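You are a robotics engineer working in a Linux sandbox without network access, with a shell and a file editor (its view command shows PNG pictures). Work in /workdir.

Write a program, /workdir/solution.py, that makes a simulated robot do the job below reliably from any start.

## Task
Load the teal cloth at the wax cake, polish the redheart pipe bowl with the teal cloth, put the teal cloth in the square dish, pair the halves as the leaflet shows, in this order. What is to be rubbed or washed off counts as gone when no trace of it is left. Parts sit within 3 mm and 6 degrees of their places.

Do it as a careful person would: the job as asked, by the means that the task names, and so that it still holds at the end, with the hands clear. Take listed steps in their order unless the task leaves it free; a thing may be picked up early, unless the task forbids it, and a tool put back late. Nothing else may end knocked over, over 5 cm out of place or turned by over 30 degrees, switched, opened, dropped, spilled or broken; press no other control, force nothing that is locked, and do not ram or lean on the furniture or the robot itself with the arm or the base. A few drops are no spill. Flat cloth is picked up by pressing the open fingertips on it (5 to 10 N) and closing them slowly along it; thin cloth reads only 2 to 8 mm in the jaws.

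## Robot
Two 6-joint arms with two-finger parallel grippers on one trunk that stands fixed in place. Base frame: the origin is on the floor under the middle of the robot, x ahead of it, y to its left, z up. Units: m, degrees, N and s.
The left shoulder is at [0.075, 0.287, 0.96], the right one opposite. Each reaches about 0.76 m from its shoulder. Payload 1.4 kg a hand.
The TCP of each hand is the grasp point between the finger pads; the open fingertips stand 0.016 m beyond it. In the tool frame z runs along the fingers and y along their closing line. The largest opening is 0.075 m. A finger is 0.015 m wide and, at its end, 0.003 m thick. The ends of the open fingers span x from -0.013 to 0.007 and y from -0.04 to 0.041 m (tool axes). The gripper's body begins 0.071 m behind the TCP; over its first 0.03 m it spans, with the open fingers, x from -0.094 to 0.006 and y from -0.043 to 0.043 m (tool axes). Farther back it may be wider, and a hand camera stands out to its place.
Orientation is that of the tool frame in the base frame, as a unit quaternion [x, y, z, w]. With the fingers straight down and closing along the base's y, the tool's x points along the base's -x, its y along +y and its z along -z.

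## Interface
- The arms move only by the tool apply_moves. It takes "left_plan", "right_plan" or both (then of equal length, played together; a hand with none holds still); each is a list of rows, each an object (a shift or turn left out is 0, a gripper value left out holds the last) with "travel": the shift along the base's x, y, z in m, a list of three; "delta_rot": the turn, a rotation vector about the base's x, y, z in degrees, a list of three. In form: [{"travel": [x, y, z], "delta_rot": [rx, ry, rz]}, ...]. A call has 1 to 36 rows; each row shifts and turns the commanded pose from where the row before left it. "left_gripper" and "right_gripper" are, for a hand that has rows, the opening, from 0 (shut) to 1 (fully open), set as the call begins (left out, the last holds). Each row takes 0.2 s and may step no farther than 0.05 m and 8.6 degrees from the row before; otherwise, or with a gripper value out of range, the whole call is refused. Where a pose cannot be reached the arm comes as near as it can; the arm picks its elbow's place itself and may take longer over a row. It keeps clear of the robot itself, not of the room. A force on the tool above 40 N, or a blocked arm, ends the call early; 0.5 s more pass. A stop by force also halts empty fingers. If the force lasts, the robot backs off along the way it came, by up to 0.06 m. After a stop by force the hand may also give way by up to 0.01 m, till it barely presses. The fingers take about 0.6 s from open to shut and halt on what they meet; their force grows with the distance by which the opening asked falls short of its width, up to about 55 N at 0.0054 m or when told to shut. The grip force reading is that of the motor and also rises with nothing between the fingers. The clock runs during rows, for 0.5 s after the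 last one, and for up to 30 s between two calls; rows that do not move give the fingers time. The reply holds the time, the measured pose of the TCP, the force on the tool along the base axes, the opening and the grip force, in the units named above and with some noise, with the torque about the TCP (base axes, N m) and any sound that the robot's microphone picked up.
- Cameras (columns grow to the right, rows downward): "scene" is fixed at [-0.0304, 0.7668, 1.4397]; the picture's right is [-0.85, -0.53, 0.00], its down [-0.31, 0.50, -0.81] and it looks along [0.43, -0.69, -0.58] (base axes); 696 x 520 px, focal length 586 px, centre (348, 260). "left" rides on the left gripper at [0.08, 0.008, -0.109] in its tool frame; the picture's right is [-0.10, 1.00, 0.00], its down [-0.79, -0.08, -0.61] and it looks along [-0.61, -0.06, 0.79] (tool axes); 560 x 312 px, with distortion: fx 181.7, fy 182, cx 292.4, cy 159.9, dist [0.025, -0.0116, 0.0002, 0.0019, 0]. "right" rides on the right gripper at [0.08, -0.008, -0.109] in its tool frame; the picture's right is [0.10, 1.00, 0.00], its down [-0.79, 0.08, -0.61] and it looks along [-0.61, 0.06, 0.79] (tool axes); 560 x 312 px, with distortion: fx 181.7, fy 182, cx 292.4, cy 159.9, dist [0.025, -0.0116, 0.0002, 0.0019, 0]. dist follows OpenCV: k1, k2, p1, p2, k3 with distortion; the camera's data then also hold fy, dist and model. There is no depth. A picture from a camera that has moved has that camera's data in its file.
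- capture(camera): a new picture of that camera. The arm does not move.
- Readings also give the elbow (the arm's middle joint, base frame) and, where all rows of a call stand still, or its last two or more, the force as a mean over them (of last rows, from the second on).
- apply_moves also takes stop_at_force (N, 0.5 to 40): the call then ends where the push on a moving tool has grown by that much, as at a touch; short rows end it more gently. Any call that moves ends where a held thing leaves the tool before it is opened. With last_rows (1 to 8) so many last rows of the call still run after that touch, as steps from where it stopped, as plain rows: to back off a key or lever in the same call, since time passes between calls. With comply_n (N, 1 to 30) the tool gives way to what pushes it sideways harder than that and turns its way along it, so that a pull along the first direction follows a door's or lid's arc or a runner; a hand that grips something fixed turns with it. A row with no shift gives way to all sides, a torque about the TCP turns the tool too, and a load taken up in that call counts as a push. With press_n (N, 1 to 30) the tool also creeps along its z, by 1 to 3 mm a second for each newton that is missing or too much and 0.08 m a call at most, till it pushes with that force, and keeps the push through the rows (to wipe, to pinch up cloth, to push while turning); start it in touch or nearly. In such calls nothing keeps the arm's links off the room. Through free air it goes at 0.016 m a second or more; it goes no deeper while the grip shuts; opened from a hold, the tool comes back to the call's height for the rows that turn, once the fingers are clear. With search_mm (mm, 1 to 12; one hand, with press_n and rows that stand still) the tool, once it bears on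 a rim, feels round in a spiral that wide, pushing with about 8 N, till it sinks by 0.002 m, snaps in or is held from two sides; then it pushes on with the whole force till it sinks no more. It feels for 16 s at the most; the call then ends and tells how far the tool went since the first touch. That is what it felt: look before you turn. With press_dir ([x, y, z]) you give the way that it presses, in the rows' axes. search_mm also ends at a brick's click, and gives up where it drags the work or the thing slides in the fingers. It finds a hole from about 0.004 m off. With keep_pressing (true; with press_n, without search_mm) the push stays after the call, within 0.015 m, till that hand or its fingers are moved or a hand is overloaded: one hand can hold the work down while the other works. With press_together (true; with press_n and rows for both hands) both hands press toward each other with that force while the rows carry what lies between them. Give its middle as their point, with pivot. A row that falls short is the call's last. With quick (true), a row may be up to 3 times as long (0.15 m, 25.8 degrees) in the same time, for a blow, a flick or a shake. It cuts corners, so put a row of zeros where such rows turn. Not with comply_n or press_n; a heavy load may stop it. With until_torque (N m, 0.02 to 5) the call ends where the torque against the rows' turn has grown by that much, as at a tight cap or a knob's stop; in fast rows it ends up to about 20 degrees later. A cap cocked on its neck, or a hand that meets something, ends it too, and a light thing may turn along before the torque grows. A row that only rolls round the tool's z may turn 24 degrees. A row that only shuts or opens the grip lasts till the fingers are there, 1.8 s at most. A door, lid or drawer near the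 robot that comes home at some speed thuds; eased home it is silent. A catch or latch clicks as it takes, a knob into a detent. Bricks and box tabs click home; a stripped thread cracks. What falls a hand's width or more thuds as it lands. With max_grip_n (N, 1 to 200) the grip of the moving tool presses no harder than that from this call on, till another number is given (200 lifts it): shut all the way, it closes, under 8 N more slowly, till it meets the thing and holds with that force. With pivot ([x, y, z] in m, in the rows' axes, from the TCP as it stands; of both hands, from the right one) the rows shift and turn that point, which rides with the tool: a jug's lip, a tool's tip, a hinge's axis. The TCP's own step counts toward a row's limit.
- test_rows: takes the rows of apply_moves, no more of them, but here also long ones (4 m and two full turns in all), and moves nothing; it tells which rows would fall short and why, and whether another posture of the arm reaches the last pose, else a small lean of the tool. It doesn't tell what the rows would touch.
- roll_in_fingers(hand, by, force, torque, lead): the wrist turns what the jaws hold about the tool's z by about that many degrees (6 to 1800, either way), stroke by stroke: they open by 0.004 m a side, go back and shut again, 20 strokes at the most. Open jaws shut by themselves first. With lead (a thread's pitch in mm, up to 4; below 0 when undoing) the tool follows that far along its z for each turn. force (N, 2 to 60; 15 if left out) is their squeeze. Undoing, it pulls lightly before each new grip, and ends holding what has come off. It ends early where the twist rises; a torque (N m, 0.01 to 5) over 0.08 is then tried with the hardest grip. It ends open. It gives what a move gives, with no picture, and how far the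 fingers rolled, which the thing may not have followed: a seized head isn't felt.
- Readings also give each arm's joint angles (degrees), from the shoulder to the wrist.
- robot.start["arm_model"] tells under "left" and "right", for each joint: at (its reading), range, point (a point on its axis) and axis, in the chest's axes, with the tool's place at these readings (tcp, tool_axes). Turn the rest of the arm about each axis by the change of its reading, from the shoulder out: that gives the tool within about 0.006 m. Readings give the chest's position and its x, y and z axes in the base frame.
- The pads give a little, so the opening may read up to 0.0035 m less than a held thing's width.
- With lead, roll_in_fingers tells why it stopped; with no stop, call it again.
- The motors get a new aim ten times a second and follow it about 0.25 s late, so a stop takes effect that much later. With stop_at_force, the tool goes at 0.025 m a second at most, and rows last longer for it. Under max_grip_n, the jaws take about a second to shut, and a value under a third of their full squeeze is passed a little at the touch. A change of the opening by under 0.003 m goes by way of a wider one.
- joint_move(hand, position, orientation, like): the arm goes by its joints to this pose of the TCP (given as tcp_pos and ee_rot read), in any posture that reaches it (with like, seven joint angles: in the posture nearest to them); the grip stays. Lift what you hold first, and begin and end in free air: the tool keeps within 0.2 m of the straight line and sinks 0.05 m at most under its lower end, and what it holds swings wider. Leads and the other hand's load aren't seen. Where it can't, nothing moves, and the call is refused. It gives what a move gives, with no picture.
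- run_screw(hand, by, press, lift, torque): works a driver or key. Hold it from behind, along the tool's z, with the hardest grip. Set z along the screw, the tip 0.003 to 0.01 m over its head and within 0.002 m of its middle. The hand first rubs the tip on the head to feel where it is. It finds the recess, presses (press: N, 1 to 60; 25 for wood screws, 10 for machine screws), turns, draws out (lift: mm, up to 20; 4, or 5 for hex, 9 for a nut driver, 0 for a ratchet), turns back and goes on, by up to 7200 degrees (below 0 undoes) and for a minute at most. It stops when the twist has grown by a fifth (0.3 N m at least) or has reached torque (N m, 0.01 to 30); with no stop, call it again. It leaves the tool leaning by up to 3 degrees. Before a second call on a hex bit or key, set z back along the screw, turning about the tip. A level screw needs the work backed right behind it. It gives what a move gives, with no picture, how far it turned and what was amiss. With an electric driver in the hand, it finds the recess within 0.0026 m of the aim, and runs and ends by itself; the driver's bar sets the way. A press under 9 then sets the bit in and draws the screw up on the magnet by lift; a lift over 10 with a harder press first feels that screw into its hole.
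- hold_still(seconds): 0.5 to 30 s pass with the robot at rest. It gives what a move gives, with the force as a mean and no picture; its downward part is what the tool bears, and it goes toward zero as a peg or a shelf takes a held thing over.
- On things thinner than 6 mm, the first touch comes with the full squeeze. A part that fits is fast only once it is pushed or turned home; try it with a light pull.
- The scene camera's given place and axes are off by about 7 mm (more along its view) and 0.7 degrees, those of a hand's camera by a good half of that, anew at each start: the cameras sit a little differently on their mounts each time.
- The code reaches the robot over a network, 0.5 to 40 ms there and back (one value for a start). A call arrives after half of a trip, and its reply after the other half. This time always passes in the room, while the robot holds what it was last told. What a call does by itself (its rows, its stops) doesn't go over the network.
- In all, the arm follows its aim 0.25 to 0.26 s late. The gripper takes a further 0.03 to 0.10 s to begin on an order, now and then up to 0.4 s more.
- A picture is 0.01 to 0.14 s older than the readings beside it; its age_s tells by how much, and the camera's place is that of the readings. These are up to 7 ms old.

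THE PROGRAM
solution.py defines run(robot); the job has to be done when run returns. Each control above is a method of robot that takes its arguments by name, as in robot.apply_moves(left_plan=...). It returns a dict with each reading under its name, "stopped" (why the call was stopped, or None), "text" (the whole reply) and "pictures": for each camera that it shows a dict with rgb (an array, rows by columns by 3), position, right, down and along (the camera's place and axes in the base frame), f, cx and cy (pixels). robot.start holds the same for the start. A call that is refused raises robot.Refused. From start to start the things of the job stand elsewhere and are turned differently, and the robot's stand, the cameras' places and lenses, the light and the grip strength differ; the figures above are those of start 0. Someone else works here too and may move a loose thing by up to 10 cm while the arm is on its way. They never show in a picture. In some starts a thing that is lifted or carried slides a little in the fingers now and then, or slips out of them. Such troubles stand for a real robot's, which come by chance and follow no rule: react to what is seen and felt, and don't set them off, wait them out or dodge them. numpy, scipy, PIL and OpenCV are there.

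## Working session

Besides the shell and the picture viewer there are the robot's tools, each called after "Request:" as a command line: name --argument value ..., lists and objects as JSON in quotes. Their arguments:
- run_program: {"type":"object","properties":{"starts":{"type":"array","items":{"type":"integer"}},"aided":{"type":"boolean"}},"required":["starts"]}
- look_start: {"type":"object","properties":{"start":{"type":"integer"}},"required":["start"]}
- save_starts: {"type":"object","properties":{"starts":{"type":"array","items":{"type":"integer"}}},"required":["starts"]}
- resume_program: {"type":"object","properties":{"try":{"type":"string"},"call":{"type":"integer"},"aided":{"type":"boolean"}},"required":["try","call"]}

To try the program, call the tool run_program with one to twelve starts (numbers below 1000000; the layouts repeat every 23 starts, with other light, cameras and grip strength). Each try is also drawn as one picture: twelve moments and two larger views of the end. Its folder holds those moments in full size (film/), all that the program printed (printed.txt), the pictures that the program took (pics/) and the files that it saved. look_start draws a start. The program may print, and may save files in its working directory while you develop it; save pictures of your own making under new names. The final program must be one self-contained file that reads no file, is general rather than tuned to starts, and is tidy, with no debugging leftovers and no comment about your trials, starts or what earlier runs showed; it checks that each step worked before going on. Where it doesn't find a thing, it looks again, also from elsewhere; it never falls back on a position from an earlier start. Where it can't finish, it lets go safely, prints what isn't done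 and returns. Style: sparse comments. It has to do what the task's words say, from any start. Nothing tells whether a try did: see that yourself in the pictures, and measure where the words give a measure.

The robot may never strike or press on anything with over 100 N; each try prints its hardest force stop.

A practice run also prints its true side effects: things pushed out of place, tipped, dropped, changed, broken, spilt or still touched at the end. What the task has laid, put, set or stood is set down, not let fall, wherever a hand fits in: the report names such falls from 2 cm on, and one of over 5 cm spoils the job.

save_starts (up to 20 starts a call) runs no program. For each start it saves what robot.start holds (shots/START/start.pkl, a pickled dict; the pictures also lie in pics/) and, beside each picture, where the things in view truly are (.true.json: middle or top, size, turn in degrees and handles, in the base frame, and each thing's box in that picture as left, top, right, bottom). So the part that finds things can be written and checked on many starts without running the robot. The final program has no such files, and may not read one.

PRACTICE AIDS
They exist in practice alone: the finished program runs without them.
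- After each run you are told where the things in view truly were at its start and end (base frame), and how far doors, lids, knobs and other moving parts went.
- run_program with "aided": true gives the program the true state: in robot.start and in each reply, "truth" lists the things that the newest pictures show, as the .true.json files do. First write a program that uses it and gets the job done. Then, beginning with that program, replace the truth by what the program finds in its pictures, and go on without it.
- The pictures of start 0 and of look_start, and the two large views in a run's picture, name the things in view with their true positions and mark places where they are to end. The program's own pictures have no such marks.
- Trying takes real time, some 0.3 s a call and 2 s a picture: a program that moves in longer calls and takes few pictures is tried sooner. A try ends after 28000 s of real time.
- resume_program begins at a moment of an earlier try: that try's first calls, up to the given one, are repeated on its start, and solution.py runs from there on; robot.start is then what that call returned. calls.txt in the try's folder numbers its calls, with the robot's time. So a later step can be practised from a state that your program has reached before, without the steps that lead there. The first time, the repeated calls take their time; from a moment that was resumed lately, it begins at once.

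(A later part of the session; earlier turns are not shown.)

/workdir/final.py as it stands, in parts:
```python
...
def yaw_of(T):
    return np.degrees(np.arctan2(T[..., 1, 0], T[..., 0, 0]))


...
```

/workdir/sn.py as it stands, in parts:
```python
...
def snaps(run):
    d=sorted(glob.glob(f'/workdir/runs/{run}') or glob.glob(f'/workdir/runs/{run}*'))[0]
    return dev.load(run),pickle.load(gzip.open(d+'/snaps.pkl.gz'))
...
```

```bash
cd /workdir && cat src/e_world.py
```

```text
from d_arms import *

FLAT = spread((1, 1, 0.02), (0.02, 0.02, 0.8))
PARTS = [f'{wood} {kind}' for kind in ('bowl', 'stem') for wood in WOODS]


def describe(name):
    words = name.split()
    return SHAPES[words[-1]], WOODS.get(words[0], 'yellow')


def likeness(view, body, blockers=()):
    """Shares of the body's outline that are in view, that have its colour, and of its surroundings that do not."""
    if view.depth(body.middle) < 0.04:
        return 0., 0., 0.
    pieces, others = body.pieces(), [b for b in blockers if b is not body]
    uv = view.project(np.vstack(pieces))
    if any(b.shape is SHAPES['rack'] and off_rack(b, body) == 0 for b in others):
        pieces = [np.maximum(P, (-9, -9, TABLE + RACK_TOP)) for P in pieces]
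    nearer = [p for b in others if b.shape is not SHAPES['rack'] and b.middle[2] > body.middle[2] - 0.012
              and view.depth(b.middle) < view.depth(body.middle) for p in b.pieces()]
    alike = [p for b in others if b.material == body.material for p in b.pieces()]
    shown = ~view.hidden & ~view.cover(nearer, 1)
    whole = cv2.erode(view.cover(pieces[:1]).astype(np.uint8), np.ones((2, 2))) > 0
    inside, around = whole & shown, view.cover(pieces, 4) & ~view.cover(pieces + alike, 1) & shown
    if inside.sum() < 12:
        return 0., 0., 0.
    image = view.maps[body.material]
    return (inside.sum() / whole.sum() * view.shows(uv, -1, False).mean(), image[inside].mean(),
            1 - image[around].sum() / (around.sum() + 10))


def off_rack(rack, body):
    return norm(np.maximum(np.abs(apply(inv(rack.T), body.middle)[:2] + (0.005, 0)) - (0.042, 0.165), 0))


def merit(view, body, blockers=(), expected=False):
    """From 0 to 1, how surely the picture shows the body as fitted. Where it was expected, good edges are enough."""
    shown, fill, apart = likeness(view, body, blockers)
    colour = max(ramp(fill, 0.25, 0.8) * ramp(apart, 0.2, 0.85), expected * 0.85 * ramp(body.support, 0.5, 0.72))
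    return body.support * colour * ramp(shown, 0.15, 0.6) * (body.seen > 12)


def vantage(view, body):
    """How fit a view is to judge a thing: near enough, and not too flat."""
    sight = view.T[:3, 3] - body.middle
    return ramp(norm(sight), 0.68, 0.3) * ramp(sight[2] / norm(sight), 0.1, 0.36) * (view.depth(body.middle) > 0.04)


def snugness(view, part, rack):
    """How well a held part fits by its cross edges, which alone move when it slides in the fingers."""
    X, target, normal, _, trust = match(view, part, (), 1.8)
    across = np.abs(normal[:, 1]) > 0.7
    if across.sum() < 5:
        return 0.
    _, fill, apart = likeness(view, part, [rack])
    miss = pulls(view, part, X, target, normal)[1]
    return (trust / (1 + (miss / 1.1) ** 4))[across].mean() * (1 + ramp(fill, 0.4, 0.85)) * (1 + ramp(apart, 0.5, 0.9)) / 4


def slide(view, body, image, reach):
    """Shifts a body over the table to where its outline covers most of its colour, and gives that score."""
    uv = view.project(apply(body.T, body.shape.points))
    low = np.floor(uv.min(0)).astype(int) - 3
    size = np.ceil(uv.max(0)).astype(int) + 4 - low
    if size.max() > 220:
        return -1.
    inside = np.zeros(size[::-1], np.uint8)
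    cv2.fillConvexPoly(inside, cv2.convexHull(np.rint((uv - low) * 16).astype(np.int32)), 255, cv2.LINE_AA, 4)
    inside = cv2.erode(inside, np.ones((2, 2)), anchor=(0, 0)).astype(np.float32) / 255
    template = 1.5 * inside - 0.5 * cv2.dilate(inside, np.ones((5, 5)))
    patch = cv2.warpAffine(image, np.float32([[1, 0, reach - low[0]], [0, 1, reach - low[1]]]), tuple((size + 2 * reach).tolist()))
    _, score, _, at = cv2.minMaxLoc(cv2.matchTemplate(patch, template, cv2.TM_CCORR))
    middle = body.middle
    body.T = shift(*(view.on_level(view.project(middle) + np.array(at) - reach, middle[2]) - middle)) @ body.T
    return score


def locate(view, name, seed, blockers, taken, rest=np.eye(4)):
    """The best fit of a thing that lies near a pixel, turned any way. Pixels that are taken tell nothing."""
    shape, material = describe(name)
    image = np.where(taken, -0.05, view.maps[material] - 0.45).astype(np.float32)
    middle = apply(rest, shape.middle)
    at = view.on_level(seed, TABLE + middle[2])
    reach = int(np.clip(0.014 * view.f[0] / max(view.depth(at), 0.05), 4, 22))
    bodies = [Body(shape, on_table(*at[:2], yaw) @ shift(*-middle[:2]) @ rest, 36 * FLAT, material) for yaw in range(0, 360, 10)]
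    scores = np.array([slide(view, b, image, reach) for b in bodies])
    peaks = np.flatnonzero((scores >= np.roll(scores, 1)) & (scores >= np.roll(scores, -1)) & (scores > 0.6 * scores.max()))
    peaks = peaks[np.argsort(-scores[peaks])[:3]]
    best = None
    for k in sorted(set(peaks) | set((peaks[:2] + 18) % 36)):
        body = bodies[k]
        slide(view, body, image, 3)
        fit(view, [body], None, blockers, (3, 2, 1.6))
        body.merit = merit(view, body, blockers) * (ramp(likeness(view, body, blockers)[2], 0.6, 0.85) if name == 'wax' else 1)
        if best is None or body.merit > best.merit:
            best = body
    return best


def find_rack(view, sway):
    """The rack is a long strip of wood with a rail along its far side."""
    shape, first = SHAPES['rack'], view.T
    image = np.pad(cv2.GaussianBlur(np.where(view.hidden, 0.4, view.maps['wood']).astype(np.float32), (0, 0), 2), 1)
    weight = np.repeat([1., -1.], [len(shape.probes), len(shape.around)])
    grid = np.stack(np.meshgrid(np.arange(0.4, 0.78, 0.012), np.arange(-0.35, 0.42, 0.012), np.arange(-24, 25, 4)), -1).reshape(-1, 3)
    scores = []
    for some in np.array_split(grid, 20):
        uv = view.project(apply(on_table(*some.T), np.vstack([shape.probes, shape.around])))
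        u, v = np.moveaxis(np.clip(np.rint(uv) + 1, 0, view.size + 1).astype(int), -1, 0)
        scores.append(image[v, u] @ weight)
    fits = []
    for place in grid[np.argsort(-np.concatenate(scores))[:8]]:
        view.T, rack = first, Body(shape, on_table(*place), 900 * FLAT, 'wood')
        fit(view, [rack], sway, (), (6, 4, 3, 2, 1.6))
        rack.merit = rack.support * ramp(rack.seen, 60, 200) * ramp(likeness(view, rack)[1], 0.2, 0.55)
        fits.append(rack)
    view.T = first
    return max(fits, key=lambda b: b.merit)


class Things(dict):
    def __missing__(self, name):
        raise Trouble(f'the {name} is lost from sight')


class World:
    """What is known about the things on the table, kept up to date from the hand cameras."""
    CELLS = np.stack(np.meshgrid(np.arange(0.15, 0.9, 0.01), np.arange(-0.6, 0.75, 0.01), TABLE), -1).reshape(-1, 3)

    def __init__(self, robot):
        self.robot, self.calibration, self.arms = robot, Calibration(), []
        self.arms += [Arm(robot, name, self.calibration, self.arms) for name in SIDE]
        self.left, self.right = self.arms
        self.rack = Body(SHAPES['rack'], on_table(0.6, 0.05), material='wood')
        self.things, self.last_seen, self.fallen = Things(), {}, set()
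        self.bare, self.covered = np.zeros((2, len(self.CELLS)))

    def other(self, arm):
        return self.right if arm is self.left else self.left

    def bodies(self):
        return [self.rack] + list(self.things.values())

    def picture(self, arm):
        return View(self.robot.capture(camera=arm.name)['pictures'][arm.name])

    def find_mount(self, arm):
        """Finds the camera's place on the hand from the outline of the open fingers."""
        view = self.picture(arm)
        edges = hand_outline(arm.gap, arm.side)
        on = np.vstack([edges[:, 0] + s * (edges[:, 1] - edges[:, 0]) for s in (0.1, 0.3, 0.5, 0.7, 0.9)])
        out = np.tile(edges[:, 2], (5, 1)) * 0.0015
        dark = ramp(np.log(view.rgb.max(2) + 6), 4.7, 4.1)
        hand = Body(Shape([], [[a, b, (1, 0, 0), (1, 0, 0)] for a, b, _ in edges]), np.eye(4))
        for seed in range(4):
            view.T = arm.mount
            home_in(view, [(dark, np.vstack([on - out, on + out]), np.repeat([1., -1.], len(on)))], spread(4.5, 0.2), seed)
            fit(view, [hand], spread(5, 0.25), (), (4, 3, 2, 2), [arm.mount])
            if hand.support > 0.8:
                arm.mount = view.T
                return True
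        return False

    def hide_arm(self, view, arm):
        links = np.array(chain(arm.side, arm.q)[1])
        balls = [(*(a + s * (b - a)), 0.05) for a, b in zip(links, links[1:]) for s in np.linspace(0, 1, 7)]
        hand = hand_balls(arm.gap, arm.side)
        balls = np.vstack([balls, np.column_stack([apply(arm.T, hand[:, :3]), hand[:, 3] + 0.006])])
        corners = np.vstack([ring(1.1, 8), ring(1.1, 8)[:, [0, 2, 1]], ring(1.1, 8)[:, [2, 0, 1]]])
        view.hidden |= view.cover([b[:3] + b[3] * corners for b in balls if view.depth(b[:3]) > b[3] + 0.02])

    def overview(self, picture):
        """The rack as the scene camera shows it past the arms."""
        view = View(picture)
        for arm in self.arms:
            self.hide_arm(view, arm)
        view.read_colours()
        return find_rack(view, spread(7, 0.6))

    def look(self, arm, focus=()):
        """Takes a picture, and corrects the hand's pose and the things by it. Those in focus may have moved."""
        view = self.picture(arm)
        self.calibration.advance(arm.side, arm.q)
        expected, sway, _ = self.calibration.expect(arm.side, arm.q, arm.mount)
        view.T = expected
        view.hidden = view.cover([apply(arm.T, piece) for piece in hand_pieces(arm.gap)], 2)
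        self.hide_arm(view, self.other(arm))
        view.read_colours()
        view.hidden |= cv2.dilate((view.maps['teal'] > 0.6).astype(np.uint8), np.ones((3, 3))) > 0
        if arm.held and arm.held.shape.solids:
            if arm.held.name in focus:
                self.check_held(view, arm)
            view.hidden |= view.cover(arm.held.moved(arm.T @ arm.held.T).pieces(), 3)
        view.fresh = set()
        doubt = np.sqrt(np.trace(sway[:3, :3])) / 0.2 * view.f[0] + np.radians(np.sqrt(np.trace(sway[3:, 3:]))) * view.f[0]
        best = (0., expected, {}, None)
        for attempt in range(8 if doubt > 14 else 3):
            view.T = expected
            if doubt > 7 or attempt:
                self.align(view, sway * 1.5 + spread(2, 0.5), attempt)
            best = max(best, self.fit_all(view, expected, sway, focus), key=lambda fitted: fitted[0] + 0.03 * (fitted is best))
            if best[0] > 0.78 or attempt and best[0] > 0.7:
                break
        view.score, view.T, fits, cov = best
        if view.score > (0.65 if doubt > 10 else 0.4):
            self.calibration.learn(arm.side, arm.q, arm.mount, view.T, cov)
        else:
            view.T, fits = expected, {}
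        view.rack = fits.pop('rack', None) is not None
        view.sure = doubt < 14 or view.rack
        if view.sure:
            self.review(view, fits, focus)
        snap(self, view, arm)  # dev
        return view

    def in_view(self, view, body):
        P = apply(body.T, body.shape.probes)
        return (view.shows(view.project(P)) & (view.depth(P) > 0.04)).mean()

    def align(self, view, cov, seed):
        shape = self.rack.shape
        probes = [(view.maps['wood'], apply(self.rack.T, np.vstack([shape.probes, shape.around])),
                   np.repeat([1., -1.], [len(shape.probes), len(shape.around)]))]
        probes += [(view.maps[b.material], apply(b.T, b.shape.probes), np.full(len(b.shape.probes), 0.5))
                   for b in self.things.values() if b.shape.solids and self.in_view(view, b) > 0.5]
        home_in(view, probes, cov, seed)

    def fit_all(self, view, expected, sway, focus):
        """Fits the camera and the things in view, and again without those that disagree."""
        start, known = view.T, dict(self.things, rack=self.rack)
        weights = {n: len(edge_points(view, b, known.values())[0]) for n, b in known.items()
                   if b.shape.solids and self.in_view(view, b) > (0.1 if n == 'rack' else 0.25)}
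        weights = {n: w * (1 if n == 'rack' else known[n].trust) for n, w in weights.items() if w > (60 if n == 'rack' else 20)}
        names = list(weights)
        for _ in range(3):
            view.T = start
            fits = {n: self.rack.moved() if n == 'rack' else self.things[n].moved(cov=self.looseness(n, n in focus)) for n in names}
            blockers = [b for n, b in [('rack', self.rack), *self.things.items()] if n not in fits] + list(fits.values())
            cov = fit(view, list(fits.values()), sway, blockers, (4, 2.5, 1.8), [expected])
            for n, b in fits.items():
                b.merit = b.support * (b.seen > 60) if n == 'rack' else merit(view, b, blockers, True)
            agree = [n for n, b in fits.items() if b.merit > (0.6 if n == 'rack' else 0.45)]
            if agree == names:
                break
            names = agree
        surprise = between(expected, view.T) @ inv(sway) @ between(expected, view.T)
        score = sum(weights[n] * fits[n].support for n in names) / (sum(weights.values()) + 1e-6) * ramp(surprise, 150, 50)
        return score, view.T, {n: fits[n] for n in names}, cov

    def looseness(self, name, doubted):
        body = self.things[name]
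        if off_rack(self.rack, body) == 0:
            return spread(1.5, 2) if doubted else spread(0.3, 0.5)
        return body.cov + FLAT * (16 if doubted else 1.5)

    def review(self, view, fits, focus):
        """Keeps what fitted, and searches the picture for things that are unknown or have gone from their place."""
        for name, body in list(self.things.items()):
            if name in fits:
                fits[name].trust = max(body.trust, fits[name].merit * vantage(view, body))
                self.things[name] = fits[name]
                view.fresh.add(name)
            elif body.shape.solids and vantage(view, body) > 0.5:
                shown, fill, _ = likeness(view, body, self.bodies())
                if shown > 0.6:
                    body.trust *= 0.3 if fill < 0.4 else 0.8
        held = [a.held.name for a in self.arms if a.held]
        doubted = {n for n in focus if n not in fits or fits[n].merit < 0.75}
        doubted |= {n for n in ['wax'] + PARTS if n not in self.things or self.things[n].trust < 0.65}
        for material in WOODS.values():
            kinds = [n for n in ['wax'] + PARTS if describe(n)[1] == material and n not in held and n not in self.fallen]
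            if doubted & set(kinds):
                self.search(view, material, kinds, doubted)
        if 'cloth' not in held:
            self.find_cloth(view)
        if 'dish' in doubted or 'dish' not in self.things or self.things['dish'].trust < 0.65:
            self.find_dish(view)
        self.note_bare(view)
        self.last_seen.update({name: self.things[name].middle for name in view.fresh & set(self.things)})

    def blobs(self, view, material, taken):
        """Patches of a material on the table or the rack that nothing explains, each with its size against a bowl's."""
        mask = cv2.morphologyEx(((view.maps[material] > 0.5) & ~taken).astype(np.uint8), cv2.MORPH_OPEN, np.ones((3, 3)))
        count, labels, stats, centres = cv2.connectedComponentsWithStats(mask)
        on_rack = view.cover(self.rack.pieces())
        for k in range(1, count):
            blob = (labels == k).astype(np.uint8)
            at = view.on_level(centres[k], TABLE + 0.013 + RACK_TOP * on_rack[blob > 0].mean())
            usual = Body(SHAPES['bowl'], shift(*at - 0.013 * UP) @ pose(rz(45)))
            if stats[k, 4] > 25 and 0.17 < at[0] < 0.88 and -0.58 < at[1] < 0.62 and vantage(view, usual) > 0.2:
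                around = (cv2.dilate(blob, np.ones((11, 11))) > cv2.dilate(blob, np.ones((5, 5)))) & ~taken
                if around.sum() > 10 and np.maximum(view.maps['table'], on_rack)[around].mean() > 0.4:
                    yield at, stats[k, 4] / max(view.cover(usual.pieces()).sum(), 1)

    def search(self, view, material, kinds, doubted):
        sure = [self.rack] + [b for n, b in self.things.items() if n not in doubted and b.trust > 0.5]
        taken = [view.hidden | view.cover([p for b in sure for p in b.pieces()], grow) for grow in (2, 0)]
        for at, size in self.blobs(view, material, taken[0]):
            found = {n: locate(view, n, view.project(at), sure, taken[1]) for n in kinds if (1.2 < size < 5 if n == 'wax' else 0.2 < size < 1.9)}
            found = {n: b for n, b in found.items() if b and b.merit > 0.5 and off_rack(self.rack, b) > 0.005}
            if not found:
                continue
            name = max(found, key=lambda n: found[n].merit + 0.05 * (n in doubted))
            body = found[name]
            body.trust = body.merit * vantage(view, body)
            rivals = {n: b for n, b in self.things.items() if n == name or b.shape.solids and norm((b.middle - body.middle)[:2]) < 0.024}
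            if all(body.merit > b.merit + 0.03 if n in view.fresh else body.trust > b.trust for n, b in rivals.items()):
                for n in rivals:
                    del self.things[n]
                self.things[name] = body
                view.fresh = view.fresh - set(rivals) | {name}

    def lookalikes(self, view, name):
        """The pixels that are hidden, or show something else of a part's colour."""
        material = describe(name)[1]
        pieces = [p for n, b in self.things.items() if n != name and b.trust > 0.3 and b.material == material for p in b.pieces()]
        return view.hidden | view.cover(pieces + [apply(self.rack.T, LABEL)] * (material == 'pale'), 2)

    def strays(self, view, name):
        """Where the picture shows wood of a fallen part's kind that nothing else explains, the likeliest place first."""
        places = [at for at, size in self.blobs(view, describe(name)[1], self.lookalikes(view, name)) if 0.2 < size < 1.9]
        return sorted(places, key=lambda at: norm(at - self.last_seen[name]))

    def recognise(self, name, at, views):
        """A fallen part may lie on any side, on the rack or propped up; each way is tried against all the pictures."""
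        others, kind = [self.rack] + [b for n, b in self.things.items() if n != name], name.split()[1]
        (shape, material), rng = describe(name), np.random.default_rng(0)

        def refined(T, cov, reaches):
            body = Body(shape, T, cov, material)
            for view in views:
                body.cov = body.cov + 0.05 * cov
                fit(view, [body], None, others, reaches)
            fits = [body.moved(cov=0.5 * FLAT) for view in views]
            for view, b in zip(views, fits):
                fit(view, [b], None, others, (1.8,))
            body.merit = np.average([merit(v, b, others) for v, b in zip(views, fits)], None, [likeness(v, body, others)[0] + 0.01 for v in views])
            body.merit -= 30 * max(TABLE - 0.002 - apply(body.T, shape.corners)[:, 2].min(), 0)
            return body

        rests = [shift(z=max(at[2] - TABLE - 0.013, 0)) @ rest for rest in RESTS[kind]]
        firsts = [locate(view, name, view.project(at), others, self.lookalikes(view, name), rest) for view in views for rest in rests]
        bodies = [refined(body.T, spread(3, 5), (3, 2, 1.6)) for body in firsts if body]
        for keep in (8, 6, 4, 3, 2):
            bodies = sorted(bodies, key=lambda b: -b.merit)[:keep]
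            for k in list(range(len(bodies))) * 3:
                T = nudged(bodies[k].T @ shift(*shape.middle), rng.normal(0, np.repeat([0.001, 12], 3))) @ shift(*-shape.middle)
                bodies[k] = max(bodies[k], refined(T, spread(4, 10), (4, 2.5, 1.8)), key=lambda b: b.merit)
        best = max(bodies, key=lambda b: b.merit + 0.02 * upright(b.T), default=None)
        trace('recognise', name, *([best.merit, best.middle * 1e3, best.T[2, :3], yaw_of(best.T)] if best else []), true(name))  # dev
        if best and best.merit > 0.52:
            best.trust, best.cov, flat = best.merit, spread(1, 1.5), settled(kind, best.T)
            if abs(apply(flat, shape.middle)[2] - best.middle[2]) < 0.0065 and norm(between(flat, best.T)[3:]) < 9:
                best.T, best.cov = flat, FLAT
                self.fallen -= {name} if upright(flat) else set()
            self.things[name], self.last_seen[name] = best, best.middle

    def from_above(self, view, image, height, step=0.002):
        """The picture laid flat on a level, and the place of each of its cells."""
        P = np.stack(np.meshgrid(np.arange(0.13, 0.72, step), np.arange(-0.56, 0.45, step), TABLE + height), -1)[:, :, 0]
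        uv = view.project(P)
        shown = view.shows(uv) & (view.depth(P) > 0.04) & (norm(P - view.T[:3, 3]) < 0.5)
        return view.sample(image, uv), shown, P

    def find_cloth(self, view):
        known = self.things.get('cloth')
        if known:
            uv = view.project(apply(known.T, known.shape.probes))
            bare = view.shows(uv) & (view.depth(known.middle) > 0.05) & (view.sample(view.maps['table'], uv) > 0.5)
            known.trust *= 0.3 if bare.mean() > 0.6 else 1
        teal, shown, P = self.from_above(view, view.maps['teal'], 0.004)
        count, labels, stats, _ = cv2.connectedComponentsWithStats((teal > 0.5).astype(np.uint8))
        if count > 1 and 300 < stats[1:, 4].max() < 4000:
            blob = labels == 1 + stats[1:, 4].argmax()
            (x, y), size, angle = cv2.minAreaRect(P[blob][:, :2].astype(np.float32))
            edge = ndimage.binary_dilation(blob, iterations=9) & ~ndimage.binary_dilation(blob, iterations=5)
            cloth = Body(SHAPES['cloth'], on_table(x, y, angle + 90 * (size[0] > size[1])), material='teal')
            cloth.patch, cloth.trust = P[blob], shown[edge].mean() * ramp(norm(cloth.middle - view.T[:3, 3]), 0.7, 0.35)
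            if known is None or cloth.trust > min(0.8, known.trust):
                self.things['cloth'] = cloth
                view.fresh.add('cloth')

    def find_dish(self, view):
        """The dish is a bright rim of known size: all four sides must stand out from the table."""
        known = self.things.get('dish')
        if known and self.in_view(view, known) > 0.3:
            dish = known.moved(cov=16 * FLAT)
            fit(view, [dish], None, (), (4, 3, 2))
            if dish.support > 0.7 and dish.seen > 30 and known.trust > 0.6:
                dish.trust, self.things['dish'] = known.trust, dish
                view.fresh.add('dish')
                return
            known.trust *= 0.4 if dish.support < 0.35 and dish.seen > 40 else 1
        light, shown, P = self.from_above(view, np.ascontiguousarray(view.tint[..., 2]), 0.016)
        plain, _, _ = self.from_above(view, ramp(norm(view.tint[..., :2]), 0.2, 0.12), 0.016)
        teal, _, _ = self.from_above(view, view.maps['teal'], 0.016)
        plain = cv2.blur(np.maximum(plain * shown, cv2.dilate(teal, np.ones((5, 5)))), (35, 35))
        step = [cv2.GaussianBlur(cv2.Sobel(light, cv2.CV_32F, 1 - k, k) / 8, (0, 0), 1.) * shown for k in (0, 1)]
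        best, place = 0., None
        for yaw in range(0, 180, 5):
            R, sides = rz(yaw)[:2, :2], []
            for out, half, span in (((1, 0), 31, 19), ((-1, 0), 31, 19), ((0, 1), 26, 24), ((0, -1), 26, 24)):
                n = R @ out
                kernel = np.zeros((81, 81), np.float32)
                ends = [tuple(np.rint(40 + n * half + s * span * np.array([-n[1], n[0]])).astype(int).tolist()) for s in (1, -1)]
                cv2.line(kernel, *ends, 1.)
                fall = np.clip(-(step[0] * np.float32(n[0]) + step[1] * np.float32(n[1])), -0.06, 0.06)
                sides.append(cv2.dilate(cv2.filter2D(fall, -1, kernel / kernel.sum()), np.ones((3, 3))))
            score = (np.min(sides, 0) + np.mean(sides, 0)) / 0.12 * ramp(plain, 0.6, 0.85)
            if score.max() > best:
                best, place = score.max(), on_table(*P.reshape(-1, 3)[score.argmax(), :2], yaw)
        if best > 0.35:
            dish = Body(SHAPES['dish'], place, 16 * FLAT)
            fit(view, [dish], None, (), (3, 2))
            dish.merit = dish.trust = dish.support * ramp(best, 0.2, 0.6)
            if dish.trust > 0.4 and (known is None or dish.trust > min(known.trust, 0.6)):
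                self.things['dish'] = dish
                view.fresh.add('dish')

    def note_bare(self, view):
        """Counts, for each patch of the table, the pictures that show it bare and those that show something unknown."""
        uv = view.project(self.CELLS)
        u, v = np.clip(np.rint(uv), 0, view.size - 1).astype(int).T
        known = view.cover([p for b in self.bodies() for p in b.pieces()], 3)
        shown = view.shows(uv) & ~known[v, u] & (view.depth(self.CELLS) > 0.04) & (norm(self.CELLS - view.T[:3, 3]) < 0.55)
        table = view.maps['table'][v, u] > 0.3
        self.bare += shown & table
        self.covered += shown & ~table

    def check_held(self, view, arm):
        """Keeps the part's pose in the fingers unless the picture clearly shows that it has slid."""
        held, R = arm.held, block_diag(arm.T[:3, :3], arm.T[:3, :3])

        def refit(T, mm, deg, reaches):
            part = held.moved(T, R @ spread((mm, 0.3, mm), (0.5, deg, 0.5)) @ R.T)
            fit(view, [part], None, (), reaches)
            part.merit = snugness(view, part, self.rack)
            return part

        part = refit(arm.T @ held.T, 0.4, 0.4, (2, 1.6))
        if part.merit < 0.6:
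            slid = [refit(shift(z=-drop / 1000) @ arm.T @ pose(ry(pitch)) @ held.T, 1.5, 2, (3, 2))
                    for drop in (-3, 0, 3, 6, 9, 13, 18) for pitch in (0, -10, 10, -22, 22)]
            other = max(slid, key=lambda b: b.merit - 8 * norm(b.middle - part.middle) - 0.005 * norm(between(b.T, part.T)[3:]))
            if other.merit > 1.5 * part.merit + 0.07:
                trace('SLID', between(held.T, inv(arm.T) @ other.T), part.merit, other.merit)  # dev
                held.T = inv(arm.T) @ other.T

    def home(self, name):
        wood, kind = name.split()
        return self.rack.T @ POCKETS[wood] @ (SEAT if kind == 'stem' else np.eye(4))

    def examine(self, view, name):
        """Fits a part that should be in the rack, lying flat on its seat or askew. Tells whether it is in its place."""
        home, others = self.home(name), [self.rack] + [b for n, b in self.things.items() if n != name]
        R = block_diag(home[:3, :3], home[:3, :3])

        def refit(x, y, z, pitch, cov, doubt):
            part = Body(describe(name)[0], home @ pose(ry(pitch), np.array([x, y, z]) / 1000), R @ cov @ R.T, describe(name)[1])
            fit(view, [part], None, others, (3, 2, 1.6))
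            part.merit = merit(view, part, others, True)
            return part.merit - doubt, part

        if 'stem' in name:
            flat, shifts = spread((2, 1.5, 0.25), (0.3, 0.3, 2.5)), ((-5, 0), (-10, 0), (0, 4), (0, -4))
            askew = [(x, y, z, pitch) for y in (-3, 0, 3) for x, z, pitch in ((3, 6, -8), (8, 7, -14), (14, 9, -15))]
        else:
            flat, shifts = spread((0.7, 0.7, 0.3), (0.4, 0.4, 1.2)), ()
            askew = [(x, y, z, pitch) for y in (-3, 0, 3) for x, z, pitch in ((-4, 3, 6), (-10, 3.5, 7), (0, 5, 0))]
        fits = [refit(0, 0, 0, 0, flat, 0)]
        if fits[0][0] < 0.8:
            fits += [refit(x, y, 0, 0, flat, 0.06) for x, y in shifts] + [refit(*a, spread(2, 4), 0.12) for a in askew]
        part = max(fits, key=lambda f: f[0])[1]
        off = between(np.eye(4), inv(home) @ part.T)
        trace('examine', name, off, part.merit, fits[0][0], true(name))  # dev
        if part.merit < 0.5:
            return False
        part.trust, self.things[name] = max(part.merit, 0.7), part
        return norm(np.r_[min(off[0], off[0] / 3), 1.25 * off[1], off[2]]) < 0.0026 and norm(off[3:]) < 5
```

View /workdir/v/a.jpg

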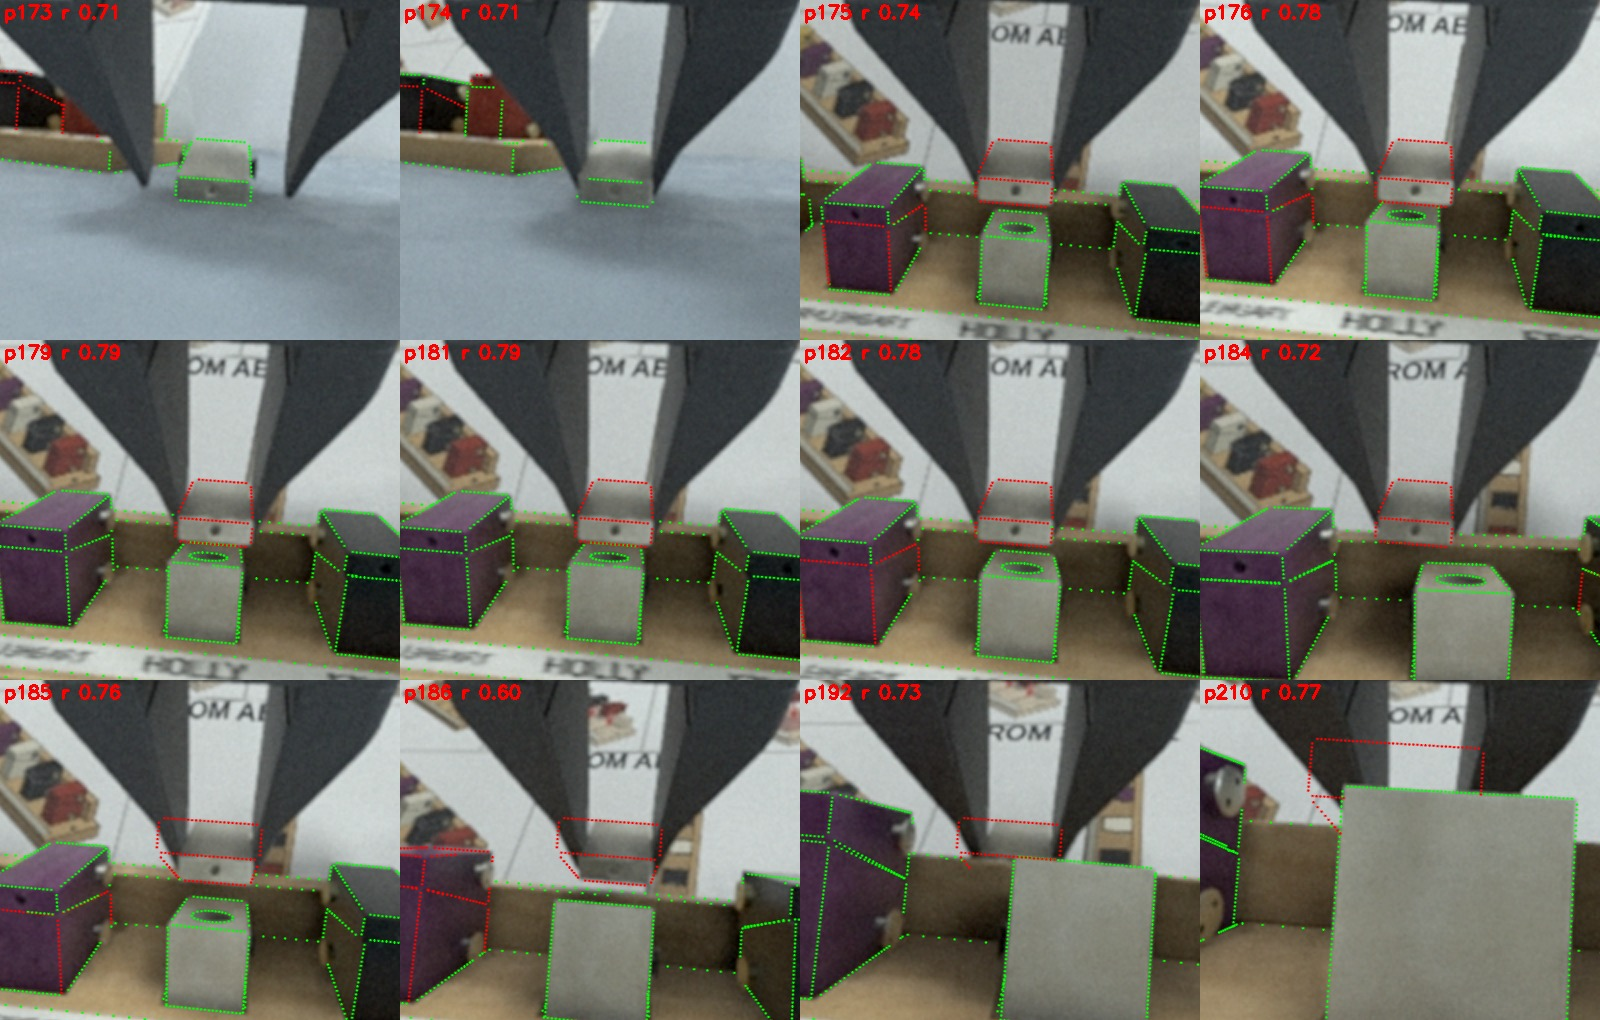

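```bash
cd /workdir && python sn.py 033_start38 "[171,172,173,-174,174,176]" 3 5 "(245,105,350,185)"; python - <<'E'
import sys; sys.path[:0]=['/workdir','/workdir/src']
from sn import *
log,S=snaps('033_start38')
np.set_printoptions(precision=1,suppress=True)
for k in list(range(1,16))+list(range(160,176)):
    s=S[k-1]
    if 'holly stem' in s['things']:
        T,su,m,t=s['things']['holly stem']
        print(k,s['arm'],(inv(s['rack'])@T)[:3,3]*1e3,round(yaw_of(T),1),'holly stem' in s['fresh'],round(su,2),round(m,2),round(t,2), 'cam',(inv(s['rack'])@s['T'])[:3,3]*1e3)
print('truth rel rack', 529+1.4-585, -214+.4-10)
E
```

```text
1 left [ -54.6 -224.    -0.7] 15.4 True 0.97 0.97 0.45 cam [-249.2  174.8  243.5]
2 left [ -54.5 -224.3   -0.7] 15.8 True 0.94 0.94 0.73 cam [-171.5   98.5  183.2]
3 left [ -54.5 -224.3   -0.7] 15.8 False 0.94 0.94 0.73 cam [-144.8  236.1  180.6]
4 left [ -54.5 -224.3   -0.7] 15.8 False 0.94 0.94 0.73 cam [-243.6  377.9  235.8]
5 left [ -54.8 -225.3   -0.7] 16.1 True 0.95 0.95 0.73 cam [-365.5  267.8  256.1]
6 left [ -54.8 -225.3   -0.7] 16.1 False 0.95 0.95 0.73 cam [-421.5  138.9  261.1]
7 left [ -53.3 -225.    -0.7] 16.2 True 0.83 0.83 0.73 cam [-341.1   60.   234.2]
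8 right [ -54.4 -225.    -0.6] 16.7 True 0.71 0.71 0.73 cam [-265.7 -199.6  243.1]
9 right [ -54.4 -225.    -0.6] 16.7 False 0.71 0.71 0.73 cam [-173.7 -134.4  180.4]
10 right [ -54.4 -225.    -0.6] 16.7 False 0.71 0.71 0.73 cam [-141.3 -272.8  183.7]
11 right [ -54.8 -223.8   -0.6] 17.2 True 0.92 0.92 0.81 cam [-247.2 -407.7  227.8]
12 right [ -54.7 -224.    -0.6] 17.0 True 0.88 0.88 0.81 cam [-359.2 -310.1  260.6]
13 right [ -53.8 -224.3   -0.6] 16.9 True 0.91 0.91 0.81 cam [-426.5 -173.9  257.4]
14 right [ -53.8 -224.3   -0.6] 16.9 False 0.91 0.91 0.81 cam [-340.6  -98.3  231.4]
15 right [ -53.8 -224.3   -0.6] 16.9 False 0.91 0.91 0.81 cam [-152.  -473.8  197. ]
160 left [ -54.8 -223.2    0.3] 17.6 False 0.82 0.7 0.91 cam [-355.3  321.5  180.3]
161 left [ -54.8 -223.2    0.3] 17.6 False 0.82 0.7 0.91 cam [-303.4  494.2  133.6]
162 left [ -54.8 -223.2    0.3] 17.6 False 0.82 0.7 0.91 cam [-301.1  478.2  105. ]
163 left [ -54.8 -223.2    0.3] 17.6 False 0.82 0.7 0.91 cam [-303.1  479.5   76.6]
164 left [ -54.8 -223.2    0.3] 17.6 False 0.82 0.7 0.91 cam [-303.5  479.2   75.4]
165 left [ -54.9 -222.5    0.3] 17.6 True 0.95 0.9 0.91 cam [-140.9   11.9  129.1]
166 left [ -54.9 -222.5    0.3] 17.6 False 0.95 0.9 0.91 cam [-138.    13.7  106.9]
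167 left [ -54.9 -222.5    0.3] 17.6 False 0.95 0.9 0.73 cam [-138.8   12.3  106.1]
168 left [ -54.9 -222.5    0.3] 17.6 False 0.95 0.9 0.73 cam [-138.4   11.9  101.2]
169 left [ -54.9 -222.5    0.3] 17.6 False 0.95 0.9 0.73 cam [-136.4   11.7   82.8]
170 left [ -54.9 -222.5    0.3] 17.6 False 0.95 0.9 0.73 cam [-135.7   11.4  110. ]
171 right [ -54.8 -224.1    0.4] 17.3 True 0.8 0.8 0.8 cam [-214.9 -281.7   81.3]
172 right [ -55.4 -224.3    0.5] 17.0 True 0.81 0.81 0.8 cam [-187.1 -273.5   54.3]
173 right [ -57.7 -224.9    0.5] 17.4 True 0.71 0.71 0.8 cam [-197.4 -274.7   26.6]
174 right [ -57.9 -224.9    0.6] 16.1 True 0.64 0.64 0.8 cam [-196.  -274.6   26.2]
truth rel rack -54.60000000000002 -223.6
```

View /workdir/v/a.jpg

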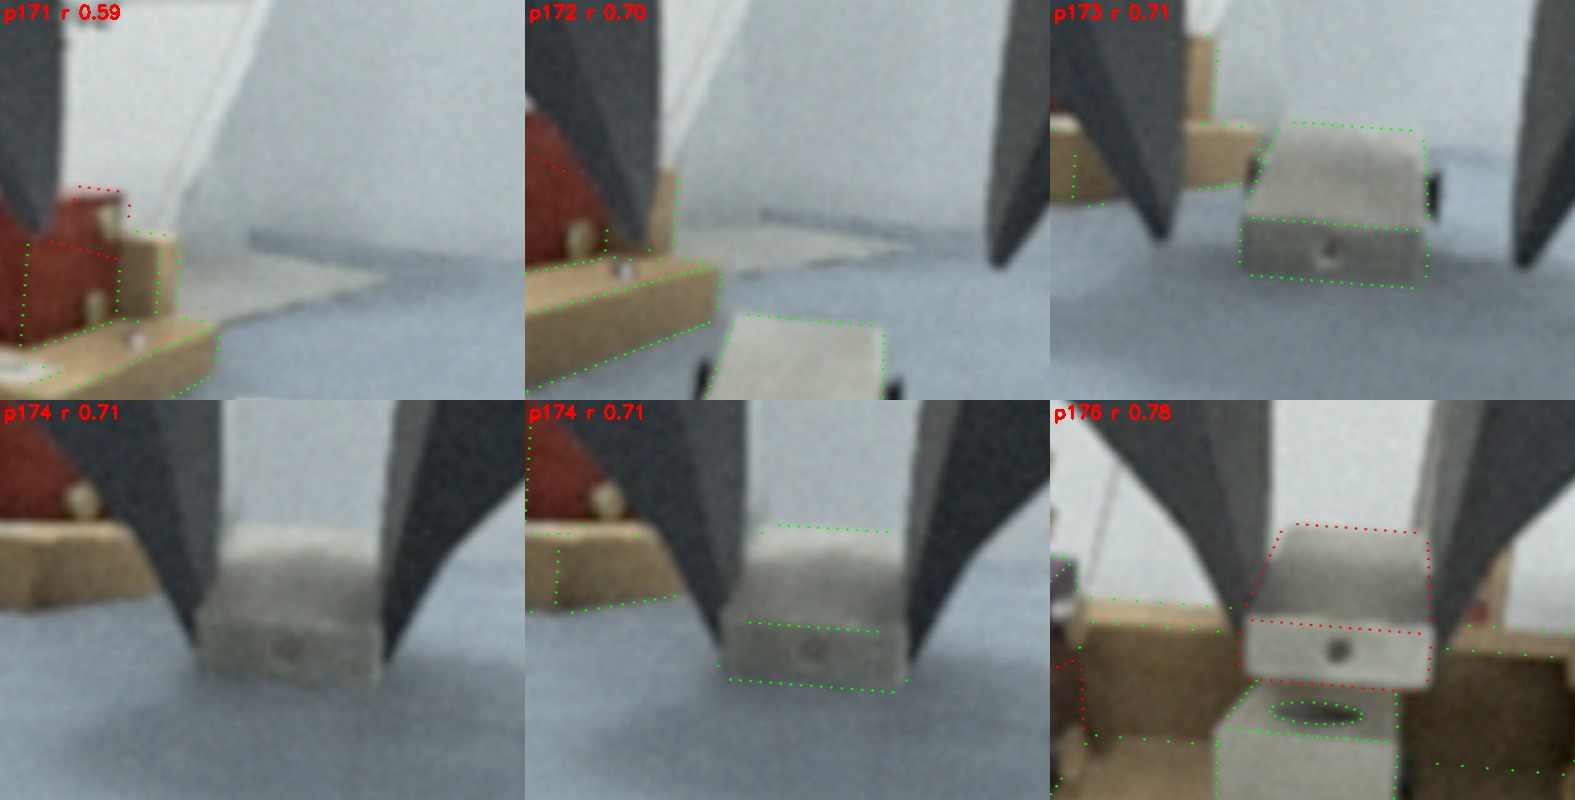

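```bash
cd /workdir && cat lagd.py; python lagd.py 033_start38 478 520 | cut -c1-230
```

```text
from exp import *
from d_arms import Arm, Calibration
def series(run):
    log=dev.load(run); rd=lambda r,h: pose(Rotation.from_quat(r[h+'_ee_rot']).as_matrix(),r[h+'_tcp_pos'])
    c={h:rd(log[0][2],h) for h in SIDE}; out=[]
    A={}
    for h in SIDE:
        a=Arm.__new__(Arm); a.name,a.side,a.q=h,SIDE[h],None; a.read(log[0][2]); A[h]=a
    for i,(n,kw,r) in enumerate(log[1:],1):
        if 'refused' in r or n=='capture': 
            continue
        for h in SIDE:
            q0=A[h].q.copy(); c0=ik(SIDE[h],c[h]); A[h].q=None; A[h].read(r); path=[]
            if n=='joint_move' and kw['hand']==h: c[h]=pose(Rotation.from_quat(kw['orientation']).as_matrix(),kw['position']); path=[ik(SIDE[h],c[h])]
            if n=='apply_moves' and h+'_plan' in kw:
                for x in kw[h+'_plan']:
                    c[h]=pose(turn(x.get('delta_rot',[0,0,0]))@c[h][:3,:3],c[h][:3,3]+x.get('travel',[0,0,0])); path.append(ik(SIDE[h],c[h]))
            if r['stopped']: c[h]=rd(r,h)
            if path: out.append(dict(i=i,h=h,q0=q0,c0=c0,q=A[h].q.copy(),c=ik(SIDE[h],c[h]),path=np.array(path),t=r['t'],F=r[h+'_contact_force'],gap=r[h+'_finger_gap'],later=A[h].q.copy()))
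    return out
if __name__=='__main__':
    for o in series(sys.argv[1]):
        if int(sys.argv[2])<=o['i']<=int(sys.argv[3]):
            f=lambda v:' '.join(f'{x:6.2f}' for x in v)
            print(o['i'],o['h'][0],len(o['path']),'dc',f(o['c']-o['c0']),'| dq',f(o['q']-o['q0']),'| lag',f(o['c']-o['q']))
478 r 16 dc  31.72  36.66   8.81 -88.47   4.00 -18.31 | dq  31.20  34.32   8.44 -85.87   3.80 -16.79 | lag   0.14   1.82   0.77  -2.02   1.00  -0.69
480 r 8 dc   0.67   8.95  -8.52  -3.38  -3.21  -0.82 | dq   0.58   9.12  -6.23  -4.02  -1.19  -0.70 | lag   0.23   1.65  -1.53  -1.38  -1.01  -0.82
482 r 2 dc  -0.00  -3.82  -0.00   4.48  -0.21  -0.08 | dq   0.01  -0.55  -0.13   1.68  -0.01  -0.10 | lag   0.21  -1.63  -1.40   1.42  -1.21  -0.80
483 r 7 dc  -0.01   9.54   2.96 -10.08  -0.07  -0.05 | dq   0.11   5.64   1.16  -5.77  -0.60  -0.02 | lag   0.10   2.27   0.40  -2.90  -0.68  -0.82
485 r 2 dc  -1.28  -0.08  -0.00  -0.01   2.69   2.45 | dq  -0.42   0.01   0.00  -0.09   0.69   0.21 | lag  -0.76   2.18   0.40  -2.82   1.32   1.42
486 r 2 dc  -0.01   0.00  -0.00  -0.21   0.04   0.01 | dq  -0.05  -0.00  -0.00  -0.01   0.10   0.00 | lag  -0.73   2.18   0.40  -3.01   1.25   1.42
487 r 2 dc  -0.00   0.00   0.00  -0.20   0.01   0.00 | dq  -0.02   0.01   0.02  -0.08   0.21   0.01 | lag  -0.71   2.17   0.38  -3.13   1.05   1.42
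488 r 2 dc  -0.01   0.00   0.00  -0.24   0.02   0.00 | dq   0.01  -0.02   0.04  -0.03   0.00   0.00 | lag  -0.72   2.20   0.35  -3.34   1.07   1.42
489 r 2 dc   0.00   0.01   0.00  -0.23   0.00  -0.00 | dq   0.00   0.01   0.02  -0.08   0.00  -0.00 | lag  -0.72   2.20   0.32  -3.49   1.07   1.42
490 r 6 dc   0.00   0.00   0.00   0.00   0.00   0.00 | dq  -0.00   0.00   0.00  -0.10  -0.00  -0.00 | lag  -0.72   2.19   0.32  -3.38   1.07   1.42
492 r 8 dc  -0.00 -17.45  -3.71  19.86   0.00  -0.00 | dq  -0.09 -13.80  -1.70  15.19   0.10   0.59 | lag  -0.62  -1.45  -1.69   1.28   0.97   0.82
493 r 23 dc  28.28  41.63 -74.95  56.45 -29.07 -38.09 | dq  27.49  38.42 -77.57  59.43 -27.18 -36.50 | lag   0.16   1.76   0.92  -1.70  -0.92  -0.76
495 r 6 dc  -2.10   0.55   2.00  -2.83   3.06   2.86 | dq  -1.19   0.08   2.38  -3.61   0.90   1.32 | lag  -0.74   2.23   0.55  -0.92   1.24   0.78
497 r 2 dc   0.00   0.41   0.00   0.00   0.11  -2.11 | dq  -0.04   0.01   0.11  -0.29   0.08  -0.30 | lag  -0.70   2.63   0.44  -0.63   1.27  -1.04
498 r 2 dc   0.00  -0.00   0.00  -0.00   0.03   0.08 | dq  -0.01  -0.02   0.07  -0.13   0.00  -0.10 | lag  -0.69   2.65   0.36  -0.51   1.29  -0.86
500 r 2 dc  -0.00   0.00   0.00  -0.00   0.28  -0.01 | dq  -0.02   0.02   0.00  -0.11   0.00  -0.02 | lag  -0.67   2.64   0.36  -0.40   1.57  -0.85
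501 r 2 dc   0.00   0.02   0.00   0.00   0.02  -0.00 | dq  -0.00   0.05  -0.01  -0.09   0.01  -0.08 | lag  -0.66   2.61   0.37  -0.31   1.58  -0.77
503 r 2 dc   1.63   0.09  -0.00   0.00  -3.41   2.09 | dq   0.76   0.03   0.23  -0.48  -1.42   0.49 | lag   0.21   2.68   0.14   0.17  -0.41   0.83
504 r 2 dc  -0.00  -0.29   0.00   2.26   2.78  -2.25 | dq   0.02   0.03  -0.01   0.08   0.30  -0.29 | lag   0.19   2.35   0.15   2.35   2.06  -1.13
506 r 2 dc  -1.33  -0.02  -0.00   0.21   0.30   0.02 | dq  -0.41  -0.02  -0.01  -0.01   0.11  -0.13 | lag  -0.73   2.34   0.16   2.57   2.25  -0.98
507 r 2 dc  -0.00  -0.00  -0.00   0.19   0.20  -0.00 | dq  -0.02   0.00   0.00  -0.00   0.08   0.00 | lag  -0.72   2.34   0.16   2.77   2.37  -0.99
509 r 6 dc   0.66   0.89  -0.87  -2.77  -2.15   1.16 | dq   0.11   0.07  -0.09  -0.08  -0.18   0.02 | lag  -0.17   3.16  -0.61   0.07   0.40   0.16
511 r 8 dc  -0.00   3.63  -7.99   5.05   0.00   0.00 | dq   0.04   3.24  -6.28   2.81  -0.09   0.09 | lag  -0.20   3.55  -2.32   2.31   0.49   0.08
512 r 2 dc   0.00  -3.55   1.70  -2.34  -0.03   0.00 | dq  -0.01  -0.04  -0.14  -0.03  -0.01  -0.06 | lag  -0.19   0.04  -0.49   0.01   0.47   0.14
514 r 8 dc  -0.00   4.80  -3.55  -2.27  -0.01   0.00 | dq   0.08   1.63  -1.58  -1.99  -0.01  -0.01 | lag  -0.27   3.21  -2.46  -0.27   0.47   0.15
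515 r 2 dc  -0.00  -3.20   1.84   0.33  -0.01   0.00 | dq  -0.07  -0.11  -0.00  -0.00   0.02  -0.01 | lag  -0.20   0.12  -0.62   0.06   0.44   0.17
517 r 8 dc  -0.00   4.77  -3.33  -2.40   0.00   0.00 | dq  -0.01   1.61  -1.49  -2.19  -0.00   0.01 | lag  -0.18   3.27  -2.46  -0.16   0.44   0.15
518 r 2 dc   0.00  -3.27   1.84   0.21  -0.00  -0.00 | dq   0.02  -0.20   0.11  -0.09   0.03  -0.01 | lag  -0.20   0.21  -0.73   0.15   0.41   0.16
520 r 6 dc   0.96  -6.58   3.99  -2.25  -2.60   1.29 | dq   0.51  -4.04   2.19  -0.81  -1.01   0.60 | lag   0.25  -2.34   1.07  -1.30  -1.18   0.85
```

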